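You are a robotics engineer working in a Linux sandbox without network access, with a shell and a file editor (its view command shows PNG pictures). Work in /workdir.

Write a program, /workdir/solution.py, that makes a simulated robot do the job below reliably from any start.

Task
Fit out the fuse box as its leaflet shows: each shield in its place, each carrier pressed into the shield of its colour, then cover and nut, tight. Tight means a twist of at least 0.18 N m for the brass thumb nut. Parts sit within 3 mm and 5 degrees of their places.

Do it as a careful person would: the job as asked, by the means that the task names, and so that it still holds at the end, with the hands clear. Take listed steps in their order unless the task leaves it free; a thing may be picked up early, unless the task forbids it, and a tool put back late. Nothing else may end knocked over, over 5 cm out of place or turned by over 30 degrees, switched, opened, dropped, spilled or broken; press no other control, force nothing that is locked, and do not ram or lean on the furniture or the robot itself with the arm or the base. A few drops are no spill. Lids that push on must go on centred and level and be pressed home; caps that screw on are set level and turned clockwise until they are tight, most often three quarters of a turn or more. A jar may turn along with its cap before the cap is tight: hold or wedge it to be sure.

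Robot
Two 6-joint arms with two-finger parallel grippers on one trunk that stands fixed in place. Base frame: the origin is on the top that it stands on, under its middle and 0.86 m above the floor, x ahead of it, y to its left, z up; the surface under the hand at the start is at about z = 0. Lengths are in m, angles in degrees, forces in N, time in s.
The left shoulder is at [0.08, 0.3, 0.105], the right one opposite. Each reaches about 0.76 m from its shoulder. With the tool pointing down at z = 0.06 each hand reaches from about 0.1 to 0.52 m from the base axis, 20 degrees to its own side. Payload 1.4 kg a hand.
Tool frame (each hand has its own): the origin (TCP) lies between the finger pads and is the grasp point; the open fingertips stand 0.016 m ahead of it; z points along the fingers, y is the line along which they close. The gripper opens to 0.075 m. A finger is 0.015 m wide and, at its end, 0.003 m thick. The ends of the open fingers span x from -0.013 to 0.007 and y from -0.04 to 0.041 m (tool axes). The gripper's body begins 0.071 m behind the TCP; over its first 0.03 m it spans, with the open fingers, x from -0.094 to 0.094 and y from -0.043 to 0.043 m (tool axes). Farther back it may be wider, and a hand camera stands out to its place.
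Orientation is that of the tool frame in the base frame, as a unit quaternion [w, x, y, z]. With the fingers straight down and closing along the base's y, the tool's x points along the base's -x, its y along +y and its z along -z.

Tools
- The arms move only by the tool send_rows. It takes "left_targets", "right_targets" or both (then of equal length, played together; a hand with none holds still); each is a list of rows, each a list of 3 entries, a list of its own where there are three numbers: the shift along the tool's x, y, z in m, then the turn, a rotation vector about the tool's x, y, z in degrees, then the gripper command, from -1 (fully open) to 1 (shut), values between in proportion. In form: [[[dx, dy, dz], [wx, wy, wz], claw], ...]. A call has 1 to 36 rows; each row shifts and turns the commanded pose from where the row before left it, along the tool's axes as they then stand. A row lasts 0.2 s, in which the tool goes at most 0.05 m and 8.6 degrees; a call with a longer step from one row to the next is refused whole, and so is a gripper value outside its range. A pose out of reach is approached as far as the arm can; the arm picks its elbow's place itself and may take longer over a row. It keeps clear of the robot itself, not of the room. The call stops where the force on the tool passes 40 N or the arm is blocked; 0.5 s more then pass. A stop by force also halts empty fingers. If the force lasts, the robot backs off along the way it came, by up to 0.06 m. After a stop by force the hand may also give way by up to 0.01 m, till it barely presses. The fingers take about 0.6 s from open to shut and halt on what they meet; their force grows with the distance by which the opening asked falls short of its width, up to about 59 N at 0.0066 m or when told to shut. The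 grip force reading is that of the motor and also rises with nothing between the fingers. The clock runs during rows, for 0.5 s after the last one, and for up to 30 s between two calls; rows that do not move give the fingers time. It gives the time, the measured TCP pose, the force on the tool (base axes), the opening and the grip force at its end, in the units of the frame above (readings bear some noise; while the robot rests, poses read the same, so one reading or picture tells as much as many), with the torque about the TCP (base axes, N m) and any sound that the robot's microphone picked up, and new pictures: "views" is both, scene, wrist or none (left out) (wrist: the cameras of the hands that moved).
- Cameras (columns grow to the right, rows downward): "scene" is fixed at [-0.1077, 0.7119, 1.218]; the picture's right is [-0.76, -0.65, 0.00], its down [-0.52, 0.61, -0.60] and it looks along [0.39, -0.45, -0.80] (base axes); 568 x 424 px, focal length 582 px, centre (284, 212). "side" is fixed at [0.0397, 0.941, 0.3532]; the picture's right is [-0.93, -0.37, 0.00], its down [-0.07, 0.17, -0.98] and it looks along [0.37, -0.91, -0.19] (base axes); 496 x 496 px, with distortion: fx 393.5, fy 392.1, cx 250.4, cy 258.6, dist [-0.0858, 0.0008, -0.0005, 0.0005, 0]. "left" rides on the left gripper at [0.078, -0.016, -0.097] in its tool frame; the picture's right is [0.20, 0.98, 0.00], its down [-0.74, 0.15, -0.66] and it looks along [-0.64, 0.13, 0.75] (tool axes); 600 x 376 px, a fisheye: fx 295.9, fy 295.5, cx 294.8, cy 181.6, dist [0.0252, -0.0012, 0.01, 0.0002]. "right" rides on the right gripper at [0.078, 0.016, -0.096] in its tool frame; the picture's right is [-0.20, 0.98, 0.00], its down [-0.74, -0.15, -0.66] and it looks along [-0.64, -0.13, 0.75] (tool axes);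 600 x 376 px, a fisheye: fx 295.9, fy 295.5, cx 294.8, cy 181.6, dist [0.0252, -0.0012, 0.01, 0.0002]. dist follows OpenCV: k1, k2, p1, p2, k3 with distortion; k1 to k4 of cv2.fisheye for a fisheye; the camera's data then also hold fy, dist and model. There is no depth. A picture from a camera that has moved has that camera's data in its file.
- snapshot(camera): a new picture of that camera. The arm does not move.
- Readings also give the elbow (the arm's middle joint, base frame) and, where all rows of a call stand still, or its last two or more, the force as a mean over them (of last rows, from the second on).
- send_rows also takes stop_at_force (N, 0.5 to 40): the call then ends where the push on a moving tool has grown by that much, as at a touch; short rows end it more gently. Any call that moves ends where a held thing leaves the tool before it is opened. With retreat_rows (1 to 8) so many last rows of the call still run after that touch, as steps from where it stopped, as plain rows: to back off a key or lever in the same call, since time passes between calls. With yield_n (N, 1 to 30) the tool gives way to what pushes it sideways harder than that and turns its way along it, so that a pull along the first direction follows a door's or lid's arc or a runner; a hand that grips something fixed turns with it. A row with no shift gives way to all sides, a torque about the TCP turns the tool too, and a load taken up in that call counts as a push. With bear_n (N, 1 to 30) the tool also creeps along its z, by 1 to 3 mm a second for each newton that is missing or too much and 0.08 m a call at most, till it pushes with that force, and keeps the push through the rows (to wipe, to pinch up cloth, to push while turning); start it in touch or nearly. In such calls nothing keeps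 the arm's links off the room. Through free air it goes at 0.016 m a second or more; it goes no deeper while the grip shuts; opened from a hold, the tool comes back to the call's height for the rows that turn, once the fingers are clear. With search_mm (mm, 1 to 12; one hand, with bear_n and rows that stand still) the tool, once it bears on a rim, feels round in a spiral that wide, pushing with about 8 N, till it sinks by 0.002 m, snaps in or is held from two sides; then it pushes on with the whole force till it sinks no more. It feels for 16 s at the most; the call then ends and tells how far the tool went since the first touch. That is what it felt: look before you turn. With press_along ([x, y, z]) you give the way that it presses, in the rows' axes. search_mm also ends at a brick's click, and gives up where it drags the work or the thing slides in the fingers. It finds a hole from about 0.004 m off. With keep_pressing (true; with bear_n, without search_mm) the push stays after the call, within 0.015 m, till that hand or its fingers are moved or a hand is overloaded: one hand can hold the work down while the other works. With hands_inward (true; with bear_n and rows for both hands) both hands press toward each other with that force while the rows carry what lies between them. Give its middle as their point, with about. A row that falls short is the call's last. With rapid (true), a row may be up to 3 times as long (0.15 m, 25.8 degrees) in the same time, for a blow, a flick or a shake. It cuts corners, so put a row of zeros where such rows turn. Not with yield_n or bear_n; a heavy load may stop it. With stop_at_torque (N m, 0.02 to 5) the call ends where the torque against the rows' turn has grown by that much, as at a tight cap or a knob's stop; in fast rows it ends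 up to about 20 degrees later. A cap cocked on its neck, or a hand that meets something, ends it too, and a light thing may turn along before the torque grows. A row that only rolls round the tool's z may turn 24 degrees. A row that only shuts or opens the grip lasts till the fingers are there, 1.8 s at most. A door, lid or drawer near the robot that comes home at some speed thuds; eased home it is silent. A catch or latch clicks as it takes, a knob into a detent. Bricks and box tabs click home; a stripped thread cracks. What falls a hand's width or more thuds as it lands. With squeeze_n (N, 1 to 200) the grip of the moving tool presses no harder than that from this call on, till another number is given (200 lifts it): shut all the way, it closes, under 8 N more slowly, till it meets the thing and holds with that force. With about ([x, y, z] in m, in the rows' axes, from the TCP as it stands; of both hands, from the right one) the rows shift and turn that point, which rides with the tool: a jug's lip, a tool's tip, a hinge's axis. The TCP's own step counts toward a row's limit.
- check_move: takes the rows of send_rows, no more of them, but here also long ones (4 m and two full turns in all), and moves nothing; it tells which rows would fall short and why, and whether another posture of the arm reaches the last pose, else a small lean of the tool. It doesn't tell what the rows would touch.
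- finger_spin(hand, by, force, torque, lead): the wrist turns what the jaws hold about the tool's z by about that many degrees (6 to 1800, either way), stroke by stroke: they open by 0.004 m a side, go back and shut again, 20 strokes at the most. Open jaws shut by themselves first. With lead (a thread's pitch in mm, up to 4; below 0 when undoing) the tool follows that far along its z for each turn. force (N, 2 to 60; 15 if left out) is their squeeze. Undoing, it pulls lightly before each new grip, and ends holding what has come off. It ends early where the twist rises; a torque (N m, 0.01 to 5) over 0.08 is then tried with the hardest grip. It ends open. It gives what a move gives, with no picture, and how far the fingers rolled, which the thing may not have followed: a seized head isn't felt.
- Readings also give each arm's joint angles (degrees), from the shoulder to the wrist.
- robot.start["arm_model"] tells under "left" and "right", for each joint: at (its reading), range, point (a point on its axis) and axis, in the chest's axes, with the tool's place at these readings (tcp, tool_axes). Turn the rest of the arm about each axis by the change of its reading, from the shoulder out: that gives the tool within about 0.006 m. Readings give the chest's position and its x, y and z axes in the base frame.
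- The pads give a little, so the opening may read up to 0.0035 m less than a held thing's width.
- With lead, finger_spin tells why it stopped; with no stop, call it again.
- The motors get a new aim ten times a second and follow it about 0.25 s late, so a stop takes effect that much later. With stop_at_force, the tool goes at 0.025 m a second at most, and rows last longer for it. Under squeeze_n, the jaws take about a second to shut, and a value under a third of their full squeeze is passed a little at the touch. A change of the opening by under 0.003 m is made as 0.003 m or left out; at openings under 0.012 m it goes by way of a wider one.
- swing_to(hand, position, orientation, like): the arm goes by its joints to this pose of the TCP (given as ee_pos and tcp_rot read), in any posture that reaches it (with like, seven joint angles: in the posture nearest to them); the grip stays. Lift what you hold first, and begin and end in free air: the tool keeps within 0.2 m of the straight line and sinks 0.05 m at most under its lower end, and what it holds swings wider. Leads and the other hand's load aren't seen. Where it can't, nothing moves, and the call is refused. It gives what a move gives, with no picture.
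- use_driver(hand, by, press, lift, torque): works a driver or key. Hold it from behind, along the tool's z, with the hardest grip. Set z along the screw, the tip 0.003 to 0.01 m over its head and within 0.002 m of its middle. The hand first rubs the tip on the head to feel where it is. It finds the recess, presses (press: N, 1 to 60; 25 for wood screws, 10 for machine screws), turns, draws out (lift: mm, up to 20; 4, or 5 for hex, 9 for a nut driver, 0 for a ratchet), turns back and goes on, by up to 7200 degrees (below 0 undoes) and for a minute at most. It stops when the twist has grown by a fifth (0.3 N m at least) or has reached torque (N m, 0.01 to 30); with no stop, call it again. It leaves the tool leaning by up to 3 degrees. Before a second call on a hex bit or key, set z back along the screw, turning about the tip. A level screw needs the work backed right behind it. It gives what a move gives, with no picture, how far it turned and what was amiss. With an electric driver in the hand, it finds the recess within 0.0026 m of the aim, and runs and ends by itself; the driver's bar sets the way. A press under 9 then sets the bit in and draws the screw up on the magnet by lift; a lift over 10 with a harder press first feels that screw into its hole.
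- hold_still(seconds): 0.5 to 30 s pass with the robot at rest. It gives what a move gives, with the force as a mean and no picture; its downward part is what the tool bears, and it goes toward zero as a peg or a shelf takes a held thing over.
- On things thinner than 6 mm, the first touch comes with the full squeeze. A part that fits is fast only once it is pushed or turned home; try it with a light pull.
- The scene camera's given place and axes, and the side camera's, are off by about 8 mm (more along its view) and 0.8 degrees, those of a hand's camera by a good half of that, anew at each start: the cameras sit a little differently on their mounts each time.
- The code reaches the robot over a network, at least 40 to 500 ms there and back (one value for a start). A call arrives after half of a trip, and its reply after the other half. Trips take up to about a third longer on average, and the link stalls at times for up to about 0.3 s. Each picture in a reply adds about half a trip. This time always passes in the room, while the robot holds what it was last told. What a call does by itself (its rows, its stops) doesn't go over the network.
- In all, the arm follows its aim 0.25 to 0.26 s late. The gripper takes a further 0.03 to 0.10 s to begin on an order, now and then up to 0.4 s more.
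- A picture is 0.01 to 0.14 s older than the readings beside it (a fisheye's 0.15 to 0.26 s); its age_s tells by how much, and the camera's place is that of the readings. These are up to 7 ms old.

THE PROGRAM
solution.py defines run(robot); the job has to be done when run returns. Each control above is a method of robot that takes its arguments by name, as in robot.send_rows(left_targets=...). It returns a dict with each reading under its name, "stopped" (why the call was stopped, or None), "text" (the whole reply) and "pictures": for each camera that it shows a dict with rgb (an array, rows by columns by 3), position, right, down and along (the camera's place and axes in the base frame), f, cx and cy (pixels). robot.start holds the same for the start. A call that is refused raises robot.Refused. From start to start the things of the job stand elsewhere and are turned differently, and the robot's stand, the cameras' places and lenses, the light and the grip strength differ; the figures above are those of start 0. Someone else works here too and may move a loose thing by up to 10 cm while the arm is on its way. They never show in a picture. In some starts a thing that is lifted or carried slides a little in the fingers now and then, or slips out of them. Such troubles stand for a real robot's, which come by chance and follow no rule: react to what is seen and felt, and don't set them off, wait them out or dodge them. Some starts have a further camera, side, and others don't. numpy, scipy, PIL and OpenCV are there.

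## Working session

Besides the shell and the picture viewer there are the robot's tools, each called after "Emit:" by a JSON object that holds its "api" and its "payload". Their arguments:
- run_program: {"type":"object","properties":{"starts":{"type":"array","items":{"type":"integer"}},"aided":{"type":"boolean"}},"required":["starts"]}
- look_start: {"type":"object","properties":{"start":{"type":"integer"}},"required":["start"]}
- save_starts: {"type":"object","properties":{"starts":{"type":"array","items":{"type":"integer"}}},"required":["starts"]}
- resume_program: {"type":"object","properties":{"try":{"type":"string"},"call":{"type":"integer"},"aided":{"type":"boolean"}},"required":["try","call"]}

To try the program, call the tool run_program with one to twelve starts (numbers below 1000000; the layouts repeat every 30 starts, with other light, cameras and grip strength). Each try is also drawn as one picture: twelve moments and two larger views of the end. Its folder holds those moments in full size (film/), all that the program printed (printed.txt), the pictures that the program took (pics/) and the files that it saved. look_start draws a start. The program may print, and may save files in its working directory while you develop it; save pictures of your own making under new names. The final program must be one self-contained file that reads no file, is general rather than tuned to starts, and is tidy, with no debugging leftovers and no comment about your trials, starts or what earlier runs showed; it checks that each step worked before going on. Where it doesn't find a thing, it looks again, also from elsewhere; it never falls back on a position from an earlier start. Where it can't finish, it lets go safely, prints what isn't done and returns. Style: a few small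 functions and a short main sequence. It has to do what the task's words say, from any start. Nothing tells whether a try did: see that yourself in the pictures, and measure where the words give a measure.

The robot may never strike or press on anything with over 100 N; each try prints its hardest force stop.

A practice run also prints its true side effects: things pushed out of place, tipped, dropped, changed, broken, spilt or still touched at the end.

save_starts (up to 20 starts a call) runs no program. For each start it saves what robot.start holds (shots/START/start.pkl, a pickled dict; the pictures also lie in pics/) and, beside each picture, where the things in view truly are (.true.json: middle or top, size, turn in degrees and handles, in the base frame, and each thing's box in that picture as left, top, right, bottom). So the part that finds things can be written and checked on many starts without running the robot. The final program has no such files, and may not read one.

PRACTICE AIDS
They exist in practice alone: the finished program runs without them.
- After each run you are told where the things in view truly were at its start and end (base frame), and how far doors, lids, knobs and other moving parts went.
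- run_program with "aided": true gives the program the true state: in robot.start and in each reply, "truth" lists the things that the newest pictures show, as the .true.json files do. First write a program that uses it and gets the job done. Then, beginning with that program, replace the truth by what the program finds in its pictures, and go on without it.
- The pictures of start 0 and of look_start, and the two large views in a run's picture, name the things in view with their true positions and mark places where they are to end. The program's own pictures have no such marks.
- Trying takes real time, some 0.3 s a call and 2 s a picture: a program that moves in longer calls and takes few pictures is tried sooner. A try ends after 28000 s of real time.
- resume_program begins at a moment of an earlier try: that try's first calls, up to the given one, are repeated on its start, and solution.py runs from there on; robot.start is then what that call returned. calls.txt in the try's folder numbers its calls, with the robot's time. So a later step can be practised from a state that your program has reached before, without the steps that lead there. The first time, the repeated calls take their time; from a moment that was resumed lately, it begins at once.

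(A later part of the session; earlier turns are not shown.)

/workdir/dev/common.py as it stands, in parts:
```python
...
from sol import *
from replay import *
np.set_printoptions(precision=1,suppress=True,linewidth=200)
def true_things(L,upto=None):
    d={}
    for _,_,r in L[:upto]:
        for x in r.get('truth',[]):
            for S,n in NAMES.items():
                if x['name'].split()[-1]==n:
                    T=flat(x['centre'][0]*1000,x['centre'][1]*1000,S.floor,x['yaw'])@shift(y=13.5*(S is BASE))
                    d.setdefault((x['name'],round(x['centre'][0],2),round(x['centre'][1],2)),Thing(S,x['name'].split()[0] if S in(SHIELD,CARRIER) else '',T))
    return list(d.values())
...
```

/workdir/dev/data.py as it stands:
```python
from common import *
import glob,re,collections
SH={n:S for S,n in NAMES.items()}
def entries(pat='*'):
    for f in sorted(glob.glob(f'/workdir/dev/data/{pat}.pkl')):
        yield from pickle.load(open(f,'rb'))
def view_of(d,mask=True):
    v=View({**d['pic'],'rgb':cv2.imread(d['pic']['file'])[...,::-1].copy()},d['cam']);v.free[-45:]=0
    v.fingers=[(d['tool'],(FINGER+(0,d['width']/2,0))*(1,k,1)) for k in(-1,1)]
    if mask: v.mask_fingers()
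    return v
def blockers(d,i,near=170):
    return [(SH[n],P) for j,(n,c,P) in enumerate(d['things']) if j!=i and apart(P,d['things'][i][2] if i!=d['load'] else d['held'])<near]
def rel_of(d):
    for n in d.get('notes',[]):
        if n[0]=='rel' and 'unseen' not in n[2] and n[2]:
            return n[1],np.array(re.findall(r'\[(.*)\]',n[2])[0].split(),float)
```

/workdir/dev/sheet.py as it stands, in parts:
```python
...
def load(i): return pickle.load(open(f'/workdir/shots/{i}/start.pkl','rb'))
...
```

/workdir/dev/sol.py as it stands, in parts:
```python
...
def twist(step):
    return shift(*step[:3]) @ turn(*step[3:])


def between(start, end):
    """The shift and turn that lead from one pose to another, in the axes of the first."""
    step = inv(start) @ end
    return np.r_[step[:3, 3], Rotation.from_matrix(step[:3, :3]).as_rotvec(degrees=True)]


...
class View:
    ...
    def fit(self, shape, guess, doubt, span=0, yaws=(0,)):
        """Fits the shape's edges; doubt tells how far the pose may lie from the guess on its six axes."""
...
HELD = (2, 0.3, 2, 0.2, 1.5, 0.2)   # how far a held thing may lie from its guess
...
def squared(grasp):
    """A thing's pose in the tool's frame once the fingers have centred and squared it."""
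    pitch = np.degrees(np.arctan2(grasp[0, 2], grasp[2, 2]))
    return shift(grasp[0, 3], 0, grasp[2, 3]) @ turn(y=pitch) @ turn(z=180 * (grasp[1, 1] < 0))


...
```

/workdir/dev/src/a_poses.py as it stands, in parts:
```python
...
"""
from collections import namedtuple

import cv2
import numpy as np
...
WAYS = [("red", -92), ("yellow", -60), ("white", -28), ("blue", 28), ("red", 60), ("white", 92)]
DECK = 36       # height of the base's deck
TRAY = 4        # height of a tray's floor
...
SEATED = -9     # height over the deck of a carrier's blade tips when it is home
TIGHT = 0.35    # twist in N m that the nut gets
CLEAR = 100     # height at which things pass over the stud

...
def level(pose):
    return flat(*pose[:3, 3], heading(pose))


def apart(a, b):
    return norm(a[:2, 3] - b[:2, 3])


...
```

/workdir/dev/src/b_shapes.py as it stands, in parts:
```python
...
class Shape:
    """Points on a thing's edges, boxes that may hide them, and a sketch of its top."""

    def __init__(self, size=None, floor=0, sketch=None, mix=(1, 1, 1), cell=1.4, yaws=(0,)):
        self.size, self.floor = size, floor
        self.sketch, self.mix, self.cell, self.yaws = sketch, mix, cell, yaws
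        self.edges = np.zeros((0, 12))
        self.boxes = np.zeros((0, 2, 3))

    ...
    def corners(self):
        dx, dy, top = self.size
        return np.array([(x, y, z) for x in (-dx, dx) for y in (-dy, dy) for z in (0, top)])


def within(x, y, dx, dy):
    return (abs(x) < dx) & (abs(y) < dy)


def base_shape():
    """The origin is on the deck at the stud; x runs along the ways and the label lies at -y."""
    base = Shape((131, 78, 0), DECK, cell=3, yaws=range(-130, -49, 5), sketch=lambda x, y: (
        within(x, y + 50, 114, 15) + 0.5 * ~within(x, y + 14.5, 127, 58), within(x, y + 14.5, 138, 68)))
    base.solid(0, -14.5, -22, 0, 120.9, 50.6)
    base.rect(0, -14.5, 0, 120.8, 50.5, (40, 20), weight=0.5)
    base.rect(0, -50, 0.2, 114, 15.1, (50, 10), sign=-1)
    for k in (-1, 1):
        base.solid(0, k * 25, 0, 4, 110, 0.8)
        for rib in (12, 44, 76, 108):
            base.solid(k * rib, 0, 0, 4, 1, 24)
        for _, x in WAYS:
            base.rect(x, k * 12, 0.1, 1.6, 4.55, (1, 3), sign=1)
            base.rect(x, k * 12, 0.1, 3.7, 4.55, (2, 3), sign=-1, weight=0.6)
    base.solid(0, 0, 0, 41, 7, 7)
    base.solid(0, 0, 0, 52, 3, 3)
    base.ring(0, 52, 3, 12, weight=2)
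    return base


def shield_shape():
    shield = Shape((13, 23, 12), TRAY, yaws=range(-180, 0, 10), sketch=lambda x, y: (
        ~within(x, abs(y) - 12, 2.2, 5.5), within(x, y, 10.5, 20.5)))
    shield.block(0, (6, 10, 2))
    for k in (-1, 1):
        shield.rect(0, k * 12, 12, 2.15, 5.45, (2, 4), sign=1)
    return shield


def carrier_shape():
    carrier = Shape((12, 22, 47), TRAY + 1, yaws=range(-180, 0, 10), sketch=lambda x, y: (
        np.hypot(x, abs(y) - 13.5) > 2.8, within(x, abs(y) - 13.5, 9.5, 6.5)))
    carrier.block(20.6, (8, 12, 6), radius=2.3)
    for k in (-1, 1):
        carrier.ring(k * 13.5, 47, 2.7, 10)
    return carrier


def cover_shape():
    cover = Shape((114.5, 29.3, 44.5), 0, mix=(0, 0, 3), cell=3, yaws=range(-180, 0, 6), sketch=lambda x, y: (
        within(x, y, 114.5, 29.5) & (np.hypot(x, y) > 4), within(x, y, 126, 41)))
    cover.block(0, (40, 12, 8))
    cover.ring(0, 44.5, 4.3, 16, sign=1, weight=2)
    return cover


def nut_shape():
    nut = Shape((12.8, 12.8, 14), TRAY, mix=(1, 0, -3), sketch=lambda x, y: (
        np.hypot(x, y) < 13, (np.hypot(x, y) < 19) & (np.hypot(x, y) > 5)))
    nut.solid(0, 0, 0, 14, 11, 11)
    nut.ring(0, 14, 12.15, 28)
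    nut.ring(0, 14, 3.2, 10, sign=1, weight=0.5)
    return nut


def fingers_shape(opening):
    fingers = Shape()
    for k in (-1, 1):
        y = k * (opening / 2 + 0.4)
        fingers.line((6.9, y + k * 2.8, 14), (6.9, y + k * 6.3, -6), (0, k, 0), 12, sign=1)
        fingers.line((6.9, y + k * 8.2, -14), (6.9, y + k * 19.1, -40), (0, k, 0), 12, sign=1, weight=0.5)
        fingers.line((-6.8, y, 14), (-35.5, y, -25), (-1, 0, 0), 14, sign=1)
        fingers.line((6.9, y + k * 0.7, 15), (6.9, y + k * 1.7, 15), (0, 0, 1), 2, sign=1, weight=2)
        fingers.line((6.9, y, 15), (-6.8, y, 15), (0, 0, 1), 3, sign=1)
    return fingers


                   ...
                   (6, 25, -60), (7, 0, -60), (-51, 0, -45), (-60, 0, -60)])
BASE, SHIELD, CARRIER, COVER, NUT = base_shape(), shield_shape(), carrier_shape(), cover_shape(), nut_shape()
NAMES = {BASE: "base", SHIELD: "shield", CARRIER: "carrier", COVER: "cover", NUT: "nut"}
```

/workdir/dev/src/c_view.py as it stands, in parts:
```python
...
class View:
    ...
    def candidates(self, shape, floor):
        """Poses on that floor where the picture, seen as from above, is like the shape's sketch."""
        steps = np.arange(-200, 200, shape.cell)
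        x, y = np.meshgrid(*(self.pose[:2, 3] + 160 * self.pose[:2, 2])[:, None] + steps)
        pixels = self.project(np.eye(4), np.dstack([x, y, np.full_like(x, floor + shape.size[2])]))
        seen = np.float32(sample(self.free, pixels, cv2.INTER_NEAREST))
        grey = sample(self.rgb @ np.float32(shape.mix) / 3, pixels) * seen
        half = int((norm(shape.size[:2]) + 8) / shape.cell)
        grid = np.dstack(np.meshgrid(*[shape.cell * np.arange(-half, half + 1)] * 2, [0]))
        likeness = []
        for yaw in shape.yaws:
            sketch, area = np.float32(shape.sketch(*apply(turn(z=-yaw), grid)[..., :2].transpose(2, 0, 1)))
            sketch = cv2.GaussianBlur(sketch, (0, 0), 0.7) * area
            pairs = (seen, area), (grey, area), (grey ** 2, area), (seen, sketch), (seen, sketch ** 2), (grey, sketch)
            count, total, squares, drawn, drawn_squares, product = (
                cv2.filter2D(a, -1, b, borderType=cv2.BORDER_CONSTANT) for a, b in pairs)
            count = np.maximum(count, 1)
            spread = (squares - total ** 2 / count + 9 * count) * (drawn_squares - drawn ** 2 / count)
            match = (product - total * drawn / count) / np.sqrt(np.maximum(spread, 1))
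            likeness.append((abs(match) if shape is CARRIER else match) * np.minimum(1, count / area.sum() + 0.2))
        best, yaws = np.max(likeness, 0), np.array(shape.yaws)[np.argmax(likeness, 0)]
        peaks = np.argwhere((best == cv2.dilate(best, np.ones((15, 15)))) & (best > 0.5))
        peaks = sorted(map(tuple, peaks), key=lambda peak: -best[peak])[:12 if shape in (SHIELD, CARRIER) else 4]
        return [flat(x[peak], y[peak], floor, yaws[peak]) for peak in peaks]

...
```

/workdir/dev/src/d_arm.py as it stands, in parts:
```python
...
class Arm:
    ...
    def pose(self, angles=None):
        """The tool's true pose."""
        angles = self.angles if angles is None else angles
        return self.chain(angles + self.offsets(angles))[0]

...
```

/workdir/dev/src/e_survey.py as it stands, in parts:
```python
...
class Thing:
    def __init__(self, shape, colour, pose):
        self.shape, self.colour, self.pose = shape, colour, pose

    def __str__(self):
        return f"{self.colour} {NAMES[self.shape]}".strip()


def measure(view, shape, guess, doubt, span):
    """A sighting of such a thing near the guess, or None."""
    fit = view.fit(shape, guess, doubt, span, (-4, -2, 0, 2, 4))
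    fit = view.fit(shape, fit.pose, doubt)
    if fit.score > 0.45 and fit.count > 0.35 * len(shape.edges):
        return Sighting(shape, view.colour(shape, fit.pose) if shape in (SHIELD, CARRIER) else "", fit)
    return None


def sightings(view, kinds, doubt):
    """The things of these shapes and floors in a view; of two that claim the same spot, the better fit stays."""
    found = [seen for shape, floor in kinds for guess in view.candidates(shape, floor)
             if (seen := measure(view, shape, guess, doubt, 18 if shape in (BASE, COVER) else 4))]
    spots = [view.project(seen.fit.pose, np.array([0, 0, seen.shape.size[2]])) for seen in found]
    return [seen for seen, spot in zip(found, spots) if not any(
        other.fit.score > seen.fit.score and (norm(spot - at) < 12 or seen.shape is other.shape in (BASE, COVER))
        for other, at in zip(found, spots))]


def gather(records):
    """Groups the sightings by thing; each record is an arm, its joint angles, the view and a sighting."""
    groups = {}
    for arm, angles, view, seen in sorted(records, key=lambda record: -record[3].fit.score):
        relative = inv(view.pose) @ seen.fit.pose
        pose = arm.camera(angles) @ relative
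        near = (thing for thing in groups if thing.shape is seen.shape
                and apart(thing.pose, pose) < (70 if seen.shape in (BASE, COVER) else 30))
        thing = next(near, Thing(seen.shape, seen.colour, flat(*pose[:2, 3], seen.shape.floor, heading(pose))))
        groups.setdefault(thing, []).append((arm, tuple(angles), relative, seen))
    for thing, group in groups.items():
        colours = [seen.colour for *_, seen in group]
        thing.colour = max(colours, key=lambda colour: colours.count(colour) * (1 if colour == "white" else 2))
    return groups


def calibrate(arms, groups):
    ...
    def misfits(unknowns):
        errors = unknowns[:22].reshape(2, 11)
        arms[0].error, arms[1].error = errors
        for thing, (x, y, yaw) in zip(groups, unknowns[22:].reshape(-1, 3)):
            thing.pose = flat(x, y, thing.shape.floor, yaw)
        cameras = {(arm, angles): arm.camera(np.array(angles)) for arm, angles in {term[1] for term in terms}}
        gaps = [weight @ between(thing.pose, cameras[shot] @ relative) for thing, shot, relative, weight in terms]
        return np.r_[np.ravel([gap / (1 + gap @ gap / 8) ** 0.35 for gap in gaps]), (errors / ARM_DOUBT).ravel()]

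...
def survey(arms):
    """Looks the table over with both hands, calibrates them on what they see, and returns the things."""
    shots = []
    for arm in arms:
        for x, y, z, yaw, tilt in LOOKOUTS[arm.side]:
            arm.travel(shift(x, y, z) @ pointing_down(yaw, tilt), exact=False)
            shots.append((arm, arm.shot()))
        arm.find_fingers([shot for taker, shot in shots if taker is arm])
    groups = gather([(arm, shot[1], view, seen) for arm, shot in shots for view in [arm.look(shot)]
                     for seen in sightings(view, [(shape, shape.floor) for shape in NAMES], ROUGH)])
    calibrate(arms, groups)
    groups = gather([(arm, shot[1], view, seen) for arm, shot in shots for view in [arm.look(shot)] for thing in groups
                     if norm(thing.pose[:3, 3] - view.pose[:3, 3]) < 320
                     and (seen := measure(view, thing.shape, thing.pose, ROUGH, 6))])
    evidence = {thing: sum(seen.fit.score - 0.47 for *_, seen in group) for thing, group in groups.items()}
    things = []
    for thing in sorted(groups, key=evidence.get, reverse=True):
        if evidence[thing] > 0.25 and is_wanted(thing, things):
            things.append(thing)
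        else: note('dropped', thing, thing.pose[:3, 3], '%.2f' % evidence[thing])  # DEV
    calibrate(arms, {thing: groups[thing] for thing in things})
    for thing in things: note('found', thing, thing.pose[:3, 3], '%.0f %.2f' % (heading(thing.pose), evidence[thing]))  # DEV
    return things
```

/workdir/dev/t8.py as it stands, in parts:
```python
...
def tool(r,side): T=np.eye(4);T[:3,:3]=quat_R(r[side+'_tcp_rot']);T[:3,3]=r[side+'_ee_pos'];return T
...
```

```bash
cd /workdir/dev; python3 - <<'E'
import pickle,numpy as np
for r in ('124','125','139'):
    L=pickle.load(open(f'/workdir/runs/024_start{r}/log.pkl','rb'))
    print(r,len(L))
    for i,(n,k,x) in enumerate(L):
        if i>610 and ('stop_at_torque' in k or 'squeeze_n' in k):
            print(i,{a:b for a,b in k.items() if 'targets' not in a},len(k['left_targets']),x['left_grip_width'],x['left_grip_force'],x['left_moment'],x['left_ee_pos'],x['left_joint angles'][-1],round(x['time'],1))
L=pickle.load(open(f'/workdir/runs/024_start124/log.pkl','rb'))
print(L[640][2]['text'])
E
ls /workdir/runs/024_start124 | grep -v '^v'; tail -5 /workdir/runs/024_start124/calls.txt | cut -c1-300
```

```text
124 646
614 {'squeeze_n': 30} 2 0.0244 27.2 [0.12, 0.09, 0.04] [0.3249, 0.1408, 0.1063] 65.4 1022.0
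615 {'rapid': True, 'stop_at_torque': 0.2} 14 0.024 26.2 [-0.13, -0.07, 0.06] [0.3249, 0.1428, 0.1021] -98.7 1026.4
620 {'squeeze_n': 30} 2 0.0244 27.0 [0.03, 0.03, 0.04] [0.3249, 0.1406, 0.1055] 65.5 1034.5
621 {'rapid': True, 'stop_at_torque': 0.2} 14 0.024 26.5 [0.1, 0.04, 0.03] [0.325, 0.143, 0.1018] -98.7 1039.3
626 {'squeeze_n': 30} 2 0.0244 26.7 [-0.01, 0.02, -0.01] [0.3244, 0.1403, 0.1052] 65.6 1047.5
627 {'rapid': True, 'stop_at_torque': 0.2} 14 0.024 26.0 [0.1, 0.1, 0.05] [0.3252, 0.1426, 0.1014] -98.9 1051.2
632 {'squeeze_n': 30} 2 0.024 27.3 [0.07, 0.0, -0.02] [0.3247, 0.1404, 0.1058] 65.6 1059.8
633 {'rapid': True, 'stop_at_torque': 0.2} 14 0.0244 27.9 [0.07, 0.03, -0.02] [0.3246, 0.143, 0.1026] -70.9 1063.3
639 {'squeeze_n': 50} 2 0.024 50.7 [-0.08, -0.1, -0.03] [0.3251, 0.1408, 0.1048] 65.2 1072.2
640 {'rapid': False, 'stop_at_torque': 0.35} 36 0.0236 51.0 [-0.04, -0.05, 0.02] [0.3253, 0.1402, 0.1051] 62.0 1073.9
125 645
614 {'squeeze_n': 30} 2 0.0241 26.2 [0.07, -0.03, -0.04] [0.317, 0.1391, 0.104] 59.9 859.5
615 {'rapid': True, 'stop_at_torque': 0.2} 14 0.0241 27.0 [-0.21, 0.0, 0.06] [0.3215, 0.1333, 0.1032] -103.9 862.9
620 {'squeeze_n': 30} 2 0.0241 26.4 [0.12, 0.07, 0.02] [0.3163, 0.1384, 0.1046] 60.1 869.8
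621 {'rapid': True, 'stop_at_torque': 0.2} 14 0.0241 26.5 [-0.03, 0.11, 0.06] [0.3218, 0.1335, 0.1032] -104.0 873.2
626 {'squeeze_n': 30} 2 0.0241 26.3 [0.11, 0.04, -0.04] [0.3163, 0.1389, 0.103] 60.1 880.0
627 {'rapid': True, 'stop_at_torque': 0.2} 14 0.0241 26.3 [-0.1, 0.06, 0.05] [0.3215, 0.1332, 0.1022] -104.2 883.4
632 {'squeeze_n': 30} 2 0.0241 26.1 [0.14, 0.05, 0.03] [0.3167, 0.1387, 0.103] 59.9 890.6
633 {'rapid': True, 'stop_at_torque': 0.2} 14 0.0241 25.7 [-0.02, 0.05, -0.15] [0.323, 0.135, 0.1027] -75.5 893.9
639 {'squeeze_n': 50} 2 0.0244 53.8 [-0.05, -0.06, -0.04] [0.3178, 0.1398, 0.1032] 59.9 901.3
640 {'rapid': False, 'stop_at_torque': 0.35} 36 0.0238 54.0 [0.21, -0.03, -0.02] [0.3191, 0.1399, 0.1031] 51.2 903.3
139 666
614 {'squeeze_n': 30} 2 0.0242 27.0 [0.15, 0.09, -0.02] [0.2092, 0.1336, 0.1079] 88.4 945.6
615 {'rapid': True, 'stop_at_torque': 0.2} 14 0.0242 26.8 [0.07, 0.21, 0.04] [0.2055, 0.1319, 0.1049] -67.7 949.3
620 {'squeeze_n': 30} 2 0.0242 26.3 [-0.11, -0.09, 0.01] [0.2095, 0.1337, 0.1077] 88.3 957.1
621 {'rapid': True, 'stop_at_torque': 0.2} 14 0.0242 27.0 [0.06, 0.21, 0.04] [0.2059, 0.132, 0.1046] -68.1 960.6
626 {'squeeze_n': 30} 2 0.0242 27.2 [0.05, -0.01, 0.04] [0.2093, 0.1342, 0.1069] 88.3 968.3
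627 {'rapid': True, 'stop_at_torque': 0.2} 14 0.0246 30.0 [-0.02, 0.06, 0.1] [0.2052, 0.1315, 0.1034] -66.9 971.8
632 {'squeeze_n': 30} 2 0.0246 27.2 [-0.06, -0.06, -0.01] [0.2096, 0.1341, 0.107] 88.3 979.4
633 {'rapid': True, 'stop_at_torque': 0.2} 14 0.0248 27.7 [-0.01, 0.09, 0.12] [0.2053, 0.1316, 0.1032] -66.9 982.9
638 {'squeeze_n': 30} 2 0.0246 26.7 [0.05, 0.07, -0.04] [0.2099, 0.1343, 0.107] 88.2 990.6
639 {'rapid': True, 'stop_at_torque': 0.2} 14 0.0248 30.4 [0.05, 0.04, 0.1] [0.2052, 0.1318, 0.1035] -67.4 994.1
644 {'squeeze_n': 30} 2 0.0246 26.5 [-0.12, -0.06, -0.04] [0.2095, 0.1344, 0.1062] 88.2 1001.6
645 {'rapid': True, 'stop_at_torque': 0.2} 14 0.0248 27.0 [-0.01, -0.05, 0.14] [0.2057, 0.1322, 0.1023] -67.4 1005.1
650 {'squeeze_n': 30} 2 0.0246 26.5 [0.02, 0.0, 0.0] [0.2093, 0.1342, 0.1067] 88.2 1012.6
651 {'rapid': True, 'stop_at_torque': 0.2} 14 0.0248 30.0 [-0.03, -0.03, 0.15] [0.2051, 0.1324, 0.1027] -66.9 1016.1
656 {'squeeze_n': 30} 2 0.0246 26.4 [-0.01, 0.01, -0.01] [0.2096, 0.1342, 0.1067] 88.2 1023.9
657 {'rapid': True, 'stop_at_torque': 0.2} 14 0.0248 30.5 [-0.05, 0.04, 0.15] [0.2051, 0.1319, 0.1027] -66.9 1027.5
662 {'squeeze_n': 30} 2 0.0248 26.2 [-0.03, 0.02, -0.07] [0.2097, 0.1345, 0.1067] 88.3 1035.2
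663 {'rapid': True, 'stop_at_torque': 0.2} 14 0.0248 29.7 [0.0, -0.07, 0.17] [0.2054, 0.1328, 0.1022] -67.1 1038.7
time: 1073.9
left_ee_pos: [0.3253, 0.1402, 0.1051]
left_tcp_rot: [-0.026, -0.339, 0.941, -0.008]
left_contact_force: [1.4, -0.1, 0.8]
left_moment: [-0.04, -0.05, 0.02]
left_grip_width: 0.0236
left_grip_force: 51.0
left_joint angles: [22.4, 13.5, 0.0, 94.5, 73.5, 87.4, 62.0]
left_elbow: [0.1361, 0.2689, 0.3621]
right_ee_pos: [0.2572, -0.3099, 0.3224]
right_tcp_rot: [0.41, 0.076, 0.909, 0.01]
right_contact_force: [1.0, -0.5, -0.3]
right_moment: [0.03, -0.02, -0.03]
right_grip_width: 0.0364
right_grip_force: 0.1
right_joint angles: [-5.1, -32.5, 0.0, 88.3, 75.9, 88.7, 5.0]
right_elbow: [-0.061, -0.289, 0.3279]
left joints allow a turn about the tool's z of: [190.0, -50.0]
chest position: [0.0001, 0.0001, 0.1049]
chest axes: [[1.0, 0.0, 0.0], [0.0, 1.0, 0.0], [0.0, 0.0, 1.0]]
stopped in row 4 (left hand): the torque grew by the amount asked; the commanded pose is now the measured one
calls.txt
carriers.state
cover.state
film
film.png
log.pkl
notes.txt
nut.state
pics
printed.txt
shields.state
solution.py
survey.state
641 1075.4 s send_rows
642 1076.4 s swing_to
643 1078.1 s send_rows
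644 1079.1 s swing_to
645 1082.5 s send_rows
```

```bash
cd /workdir/dev; cat > t32.py <<'E'
from data import *
rng=np.random.default_rng(0)
res=collections.defaultdict(list);prev=None;t0=time.time()
def multi(v,S,tool,g,span):
    first=v.fit(S,tool@g,HELD,span)
    fits=[v.fit(S,tool@twist((x,0,z,0,p,0))@g,HELD) for x in (-4,0,4) for z in (0,4,8) for p in (-12,-6,0,6,12)]
    return first,max(fits,key=lambda f:f.score)
n_=0
for d in entries():
    if d['load'] is None: prev=None;continue
    n,c,_=d['things'][d['load']];S=SH[n];r=rel_of(d)
    first=prev is None;prev=d
    if r is None or not first: continue
    n_+=1
    if n=='shield' and n_%2: continue
    seat=d['held']@inv(twist(r[0]));T=r[1]
    v=view_of(d,False);v.blockers=blockers(d,d['load'])
    g=squared(d['grasp'])
    for mode in ('none','slide'):
        gg=g if mode=='none' else inv(twist((rng.uniform(-3,3),0,rng.uniform(0,6),0,rng.uniform(-8,8),0)))@g
        a,b=multi(v,S,d['tool'],gg,8)
        ea,eb=[between(seat,f.pose) for f in (a,b)]
        res[n,mode].append([a.score,b.score,*(ea[:3]-T[:3])[[0,2]],ea[4],*(eb[:3]-T[:3])[[0,2]],eb[4]])
pickle.dump(dict(res),open('t32.pkl','wb'));print(time.time()-t0)
E
timeout 570 python3 t32.py; python3 - <<'E'
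import pickle,numpy as np
np.set_printoptions(precision=2,suppress=True,linewidth=200)
R=pickle.load(open('/workdir/dev/t32.pkl','rb'))
for k,a in R.items():
    a=np.array(a);print(k,len(a))
    for gain in (9,0.15,0.1,0.06,0.03,0):
        e=np.where((a[:,1]>a[:,0]+gain)[:,None],a[:,5:8],a[:,2:5])
        print('  gain',gain,'switched',(a[:,1]>a[:,0]+gain).sum(),'bad x',(abs(e[:,0]-.3)>1.7).sum(),'bad z',(abs(e[:,1])>2.5).sum(),'bad pitch',(abs(e[:,2])>4).sum(),'rms',np.sqrt((e**2).mean(0)))
E
```

```text
71.43538546562195
('shield', 'none') 35
  gain 9 switched 0 bad x 0 bad z 0 bad pitch 0 rms [0.79 0.98 0.86]
  gain 0.15 switched 0 bad x 0 bad z 0 bad pitch 0 rms [0.79 0.98 0.86]
  gain 0.1 switched 0 bad x 0 bad z 0 bad pitch 0 rms [0.79 0.98 0.86]
  gain 0.06 switched 0 bad x 0 bad z 0 bad pitch 0 rms [0.79 0.98 0.86]
  gain 0.03 switched 0 bad x 0 bad z 0 bad pitch 0 rms [0.79 0.98 0.86]
  gain 0 switched 20 bad x 1 bad z 1 bad pitch 0 rms [0.97 1.17 0.83]
('shield', 'slide') 35
  gain 9 switched 0 bad x 3 bad z 1 bad pitch 14 rms [1.53 1.62 4.18]
  gain 0.15 switched 7 bad x 2 bad z 0 bad pitch 10 rms [1.05 0.87 3.69]
  gain 0.1 switched 11 bad x 2 bad z 0 bad pitch 7 rms [1.02 0.82 3.37]
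  gain 0.06 switched 18 bad x 2 bad z 0 bad pitch 2 rms [0.96 0.93 2.4 ]
  gain 0.03 switched 23 bad x 2 bad z 0 bad pitch 1 rms [0.98 0.99 2.19]
  gain 0 switched 34 bad x 1 bad z 0 bad pitch 0 rms [0.99 1.08 1.73]
('carrier', 'none') 55
  gain 9 switched 0 bad x 0 bad z 0 bad pitch 0 rms [0.7  0.69 0.42]
  gain 0.15 switched 0 bad x 0 bad z 0 bad pitch 0 rms [0.7  0.69 0.42]
  gain 0.1 switched 0 bad x 0 bad z 0 bad pitch 0 rms [0.7  0.69 0.42]
  gain 0.06 switched 0 bad x 0 bad z 0 bad pitch 0 rms [0.7  0.69 0.42]
  gain 0.03 switched 1 bad x 0 bad z 0 bad pitch 0 rms [0.7  0.72 0.44]
  gain 0 switched 37 bad x 2 bad z 0 bad pitch 0 rms [0.8  0.79 0.49]
('carrier', 'slide') 55
  gain 9 switched 0 bad x 29 bad z 6 bad pitch 23 rms [3.14 1.78 4.57]
  gain 0.15 switched 20 bad x 10 bad z 1 bad pitch 9 rms [1.48 1.05 2.88]
  gain 0.1 switched 31 bad x 4 bad z 0 bad pitch 1 rms [0.95 0.87 1.34]
  gain 0.06 switched 39 bad x 2 bad z 0 bad pitch 0 rms [0.82 0.94 1.03]
  gain 0.03 switched 46 bad x 2 bad z 0 bad pitch 0 rms [0.79 0.93 1.  ]
  gain 0 switched 54 bad x 2 bad z 0 bad pitch 0 rms [0.8  0.89 0.98]
('cover', 'none') 4
  gain 9 switched 0 bad x 2 bad z 0 bad pitch 0 rms [2.29 1.4  0.51]
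  gain 0.15 switched 0 bad x 2 bad z 0 bad pitch 0 rms [2.29 1.4  0.51]
  gain 0.1 switched 0 bad x 2 bad z 0 bad pitch 0 rms [2.29 1.4  0.51]
  gain 0.06 switched 0 bad x 2 bad z 0 bad pitch 0 rms [2.29 1.4  0.51]
  gain 0.03 switched 0 bad x 2 bad z 0 bad pitch 0 rms [2.29 1.4  0.51]
  gain 0 switched 3 bad x 2 bad z 0 bad pitch 0 rms [2.17 1.43 0.53]
('cover', 'slide') 4
  gain 9 switched 0 bad x 3 bad z 2 bad pitch 3 rms [5.75 3.06 5.64]
  gain 0.15 switched 3 bad x 1 bad z 0 bad pitch 0 rms [2.3  1.36 0.53]
  gain 0.1 switched 3 bad x 1 bad z 0 bad pitch 0 rms [2.3  1.36 0.53]
  gain 0.06 switched 3 bad x 1 bad z 0 bad pitch 0 rms [2.3  1.36 0.53]
  gain 0.03 switched 3 bad x 1 bad z 0 bad pitch 0 rms [2.3  1.36 0.53]
  gain 0 switched 4 bad x 2 bad z 0 bad pitch 0 rms [2.33 1.4  0.53]
('nut', 'none') 2
  gain 9 switched 0 bad x 0 bad z 0 bad pitch 0 rms [1.11 0.45 0.06]
  gain 0.15 switched 0 bad x 0 bad z 0 bad pitch 0 rms [1.11 0.45 0.06]
  gain 0.1 switched 0 bad x 0 bad z 0 bad pitch 0 rms [1.11 0.45 0.06]
  gain 0.06 switched 0 bad x 0 bad z 0 bad pitch 0 rms [1.11 0.45 0.06]
  gain 0.03 switched 0 bad x 0 bad z 0 bad pitch 0 rms [1.11 0.45 0.06]
  gain 0 switched 0 bad x 0 bad z 0 bad pitch 0 rms [1.11 0.45 0.06]
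('nut', 'slide') 2
  gain 9 switched 0 bad x 1 bad z 0 bad pitch 0 rms [2.11 1.79 2.64]
  gain 0.15 switched 0 bad x 1 bad z 0 bad pitch 0 rms [2.11 1.79 2.64]
  gain 0.1 switched 1 bad x 2 bad z 0 bad pitch 0 rms [2.67 2.23 1.08]
  gain 0.06 switched 1 bad x 2 bad z 0 bad pitch 0 rms [2.67 2.23 1.08]
  gain 0.03 switched 2 bad x 1 bad z 0 bad pitch 0 rms [1.7  1.43 1.01]
  gain 0 switched 2 bad x 1 bad z 0 bad pitch 0 rms [1.7  1.43 1.01]
```

```bash
cd /workdir/dev; cp -r src src_024; python3 - <<'E'
import re
def sub(f,a,b,n=1):
    s=open('src/'+f).read();assert s.count(a)>=1,(f,a);assert n==0 or s.count(a)==n,(f,a,s.count(a));open('src/'+f,'w').write(s.replace(a,b))
sub('a_poses.py','from collections import namedtuple\n','from collections import namedtuple\nfrom copy import copy\n')
sub('a_poses.py','TIGHT = 0.35    # twist in N m that the nut gets\n','')
# shapes
sub('b_shapes.py','''    def __init__(self, size=None, floor=0, sketch=None, mix=(1, 1, 1), cell=1.4, yaws=(0,)):
        self.size, self.floor = size, floor
        self.sketch, self.mix, self.cell, self.yaws = sketch, mix, cell, yaws
''','''    def __init__(self, name, size=(0, 0, 0), floors=(0,), sketch=None, mix=(1, 1, 1), yaws=(0,)):
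        self.name, self.size = name, size       # half length, half width, height
        self.floors = floors                    # heights that it may stand at; the first is that at the start
        self.sketch, self.mix, self.yaws = sketch, mix, yaws
        self.large = size[0] > 100
''')
sub('b_shapes.py','''        return np.array([(x, y, z) for x in (-dx, dx) for y in (-dy, dy) for z in (0, top)])
''','''        return np.array([(x, y, z) for x in (-dx, dx) for y in (-dy, dy) for z in (0, top)])

    def joined(self, part, at):
        """This shape with a part fitted at that offset."""
        x, y, z = (self.edges[:, :3] - at).T
        covered = within(x, y, *part.size[:2]) & (z < part.size[2])
        whole = copy(self)
        whole.edges = np.vstack([self.edges[~covered], part.edges + np.r_[at, np.zeros(9)]])
        whole.boxes = np.vstack([self.boxes, part.boxes + at])
        return whole
''')
sub('b_shapes.py','Shape((131, 78, 0), DECK, cell=3, yaws','Shape("base", (131, 78, 0), [DECK], yaws')
sub('b_shapes.py','Shape((13, 23, 12), TRAY, yaws','Shape("shield", (13, 23, 12), [TRAY, DECK + 2], yaws')
sub('b_shapes.py','Shape((12, 22, 47), TRAY + 1, yaws','Shape("carrier", (12, 22, 47), [TRAY + 1, DECK - 5], yaws')
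sub('b_shapes.py','Shape((114.5, 29.3, 44.5), 0, mix=(0, 0, 3), cell=3, yaws','Shape("cover", (114.5, 29.3, 44.5), [0, DECK], mix=(0, 0, 3), yaws')
sub('b_shapes.py','Shape((12.8, 12.8, 14), TRAY, mix','Shape("nut", (12.8, 12.8, 14), [TRAY, DECK, DECK + 48], mix')
sub('b_shapes.py','fingers = Shape()','fingers = Shape("fingers")')
sub('b_shapes.py','''BASE, SHIELD, CARRIER, COVER, NUT = base_shape(), shield_shape(), carrier_shape(), cover_shape(), nut_shape()
NAMES = {BASE: "base", SHIELD: "shield", CARRIER: "carrier", COVER: "cover", NUT: "nut"}
''','''SHAPES = BASE, SHIELD, CARRIER, COVER, NUT = base_shape(), shield_shape(), carrier_shape(), cover_shape(), nut_shape()
NAMES = {shape: shape.name for shape in SHAPES}  # DEV
''')
sub('c_view.py','''        steps = np.arange(-200, 200, shape.cell)
''','''        cell = 3 if shape.large else 1.4
        steps = np.arange(-200, 200, cell)
''')
sub('c_view.py','shape.cell','cell',0)
sub('e_survey.py','''        self.shape, self.colour, self.pose = shape, colour, pose

    def __str__(self):
        return f"{self.colour} {NAMES[self.shape]}".strip()
''','''        self.shape, self.colour, self.pose = shape, colour, pose
        self.parts = {}     # what has been fitted to it, and in which seat

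    def __str__(self):
        return f"{self.colour} {self.shape.name}".strip()

    def whole(self):
        """Its shape with all its parts."""
        shape = self.shape
        for part, seat in self.parts.items():
            shape = shape.joined(part.shape, seat[:3, 3])
        return shape
''')
sub('e_survey.py','def sightings(view, kinds, doubt):\n    """The things of these shapes and floors in a view;','def sightings(view, kinds, doubt):\n    """The things of these shapes and floors in a view;')
sub('e_survey.py','18 if shape in (BASE, COVER) else 4','18 if shape.large else 4')
sub('e_survey.py','seen.shape is other.shape in (BASE, COVER))','seen.shape.large and seen.shape is other.shape)')
sub('e_survey.py','(70 if seen.shape in (BASE, COVER) else 30)','(70 if seen.shape.large else 30)')
sub('e_survey.py','[(shape, shape.floor) for shape in NAMES]','[(shape, shape.floors[0]) for shape in SHAPES]')
sub('e_survey.py','seen.shape.floor, heading','seen.shape.floors[0], heading')
sub('e_survey.py','thing.shape.floor, yaw','thing.shape.floors[0], yaw')
E
sed -i 's/S\.floor,/S.floors[0],/' common.py
./build.sh
cat > t33.py <<'E'
from data import *
res=collections.defaultdict(list)
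for d in entries():
    for e in d['refits']:
        if d['things'][e['thing']][0]!='base' or d['truth'] is None: continue
        g=e['guess'];parts=[]
        for j,(n,c,P) in enumerate(d['things']):
            if n=='shield' and P[2,3]>25 and j!=d['load']:
                x=(inv(g)@P)[0,3];parts.append((j,min((w for _,w in WAYS),key=lambda w:abs(w-x))))
        if not parts or any(n=='carrier' and P[2,3]>20 for n,c,P in d['things']): continue
        r=rel_of(d)
        if r is None or d['load'] is None: continue
        seat=inv(e['result'])@d['held']@inv(twist(r[0]));T=r[1]
        for mode in ('old','joined'):
            v=view_of(d);S=BASE
            v.blockers=[(SH[n],d['held'] if j==d['load'] else P) for j,(n,c,P) in enumerate(d['things']) if n!='base' and apart(P,g)<170 and (mode=='old' or j not in dict(parts))]
            if mode=='joined':
                for j,x in parts: S=S.joined(SHIELD,np.array([x,0,0]))
            f=v.fit(S,level(g),e['doubt'],e['span'],(-2,0,2))
            res[len(parts),mode].append([*(between(f.pose@seat,d['held'])[:3]-T[:3]),f.score*10,f.count])
for k,a in sorted(res.items()):
    a=np.array(a);print(k,len(a),'mean',a.mean(0),'std',a.std(0),'min',a.min(0),'max',a.max(0))
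E
python3 t33.py
```

```text
Traceback (most recent call last):
  File "/workdir/dev/t33.py", line 1, in <module>
    from data import *
  File "/workdir/dev/data.py", line 3, in <module>
    SH={n:S for S,n in NAMES.items()}
                       ^^^^^
NameError: name 'NAMES' is not defined
```

```bash
cd /workdir/dev; sed -i 's/^from replay import \*$/from replay import *\nNAMES={S:S.name for S in SHAPES}/' common.py; python3 t33.py
```

```text
(1, 'joined') 26 mean [  1.    0.   -0.4   5.2 318.8] std [ 0.3  0.7  0.9  0.4 44.7] min [  0.3  -1.3  -1.4   4.1 249. ] max [  1.5   1.    2.4   6.2 380. ]
(1, 'old') 26 mean [  0.7   0.3  -0.6   5.8 245.8] std [ 0.3  0.6  0.9  0.7 42.4] min [  0.1  -1.1  -1.7   4.3 184. ] max [  1.3   1.3   2.2   7.  302. ]
(2, 'joined') 24 mean [  1.1   0.2  -1.    5.6 329.1] std [ 0.5  0.5  0.5  0.4 25.3] min [ -0.2  -0.9  -2.    5.1 278. ] max [  1.7   1.2   0.6   6.7 369. ]
(2, 'old') 24 mean [  0.7   0.4  -0.9   6.1 215.1] std [ 0.4  0.5  0.6  0.5 21.2] min [ -0.1  -1.   -1.6   5.1 188. ] max [  1.5   1.2   0.8   6.8 246. ]
(3, 'joined') 24 mean [  1.1   0.   -1.    6.1 229. ] std [ 1.   0.4  0.6  0.6 32.4] min [ -0.3  -0.7  -1.9   4.9 167. ] max [  4.6   1.   -0.    7.2 278. ]
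(3, 'old') 24 mean [  0.9   0.1  -0.9   6.2 171.1] std [ 1.3  0.4  0.5  0.8 29.5] min [ -1.4  -0.7  -2.    4.9 132. ] max [  4.6   1.   -0.    7.3 206. ]
(4, 'joined') 22 mean [  1.    0.3  -0.9   5.2 203.8] std [ 0.4  0.4  0.4  0.7 38.6] min [  0.3  -0.4  -1.7   3.8 152. ] max [  2.    1.2  -0.2   6.4 251. ]
(4, 'old') 22 mean [  0.8   0.3  -1.    6.1 137. ] std [ 0.5  0.4  0.4  1.1 36.3] min [-0.3 -0.5 -1.6  4.7 91. ] max [  2.1   1.2  -0.2   7.6 180. ]
(5, 'joined') 20 mean [  1.3   0.1  -1.2   5.1 210.1] std [ 0.5  0.6  0.4  0.4 29.7] min [  0.1  -0.7  -2.1   4.4 149. ] max [  2.3   1.3  -0.3   5.9 255. ]
(5, 'old') 20 mean [ 0.3  0.4 -1.   7.2 98.2] std [ 0.7  0.6  0.5  1.2 24.2] min [-1.3 -0.3 -1.9  5.6 63. ] max [  1.3   1.5  -0.3   8.5 128. ]
```

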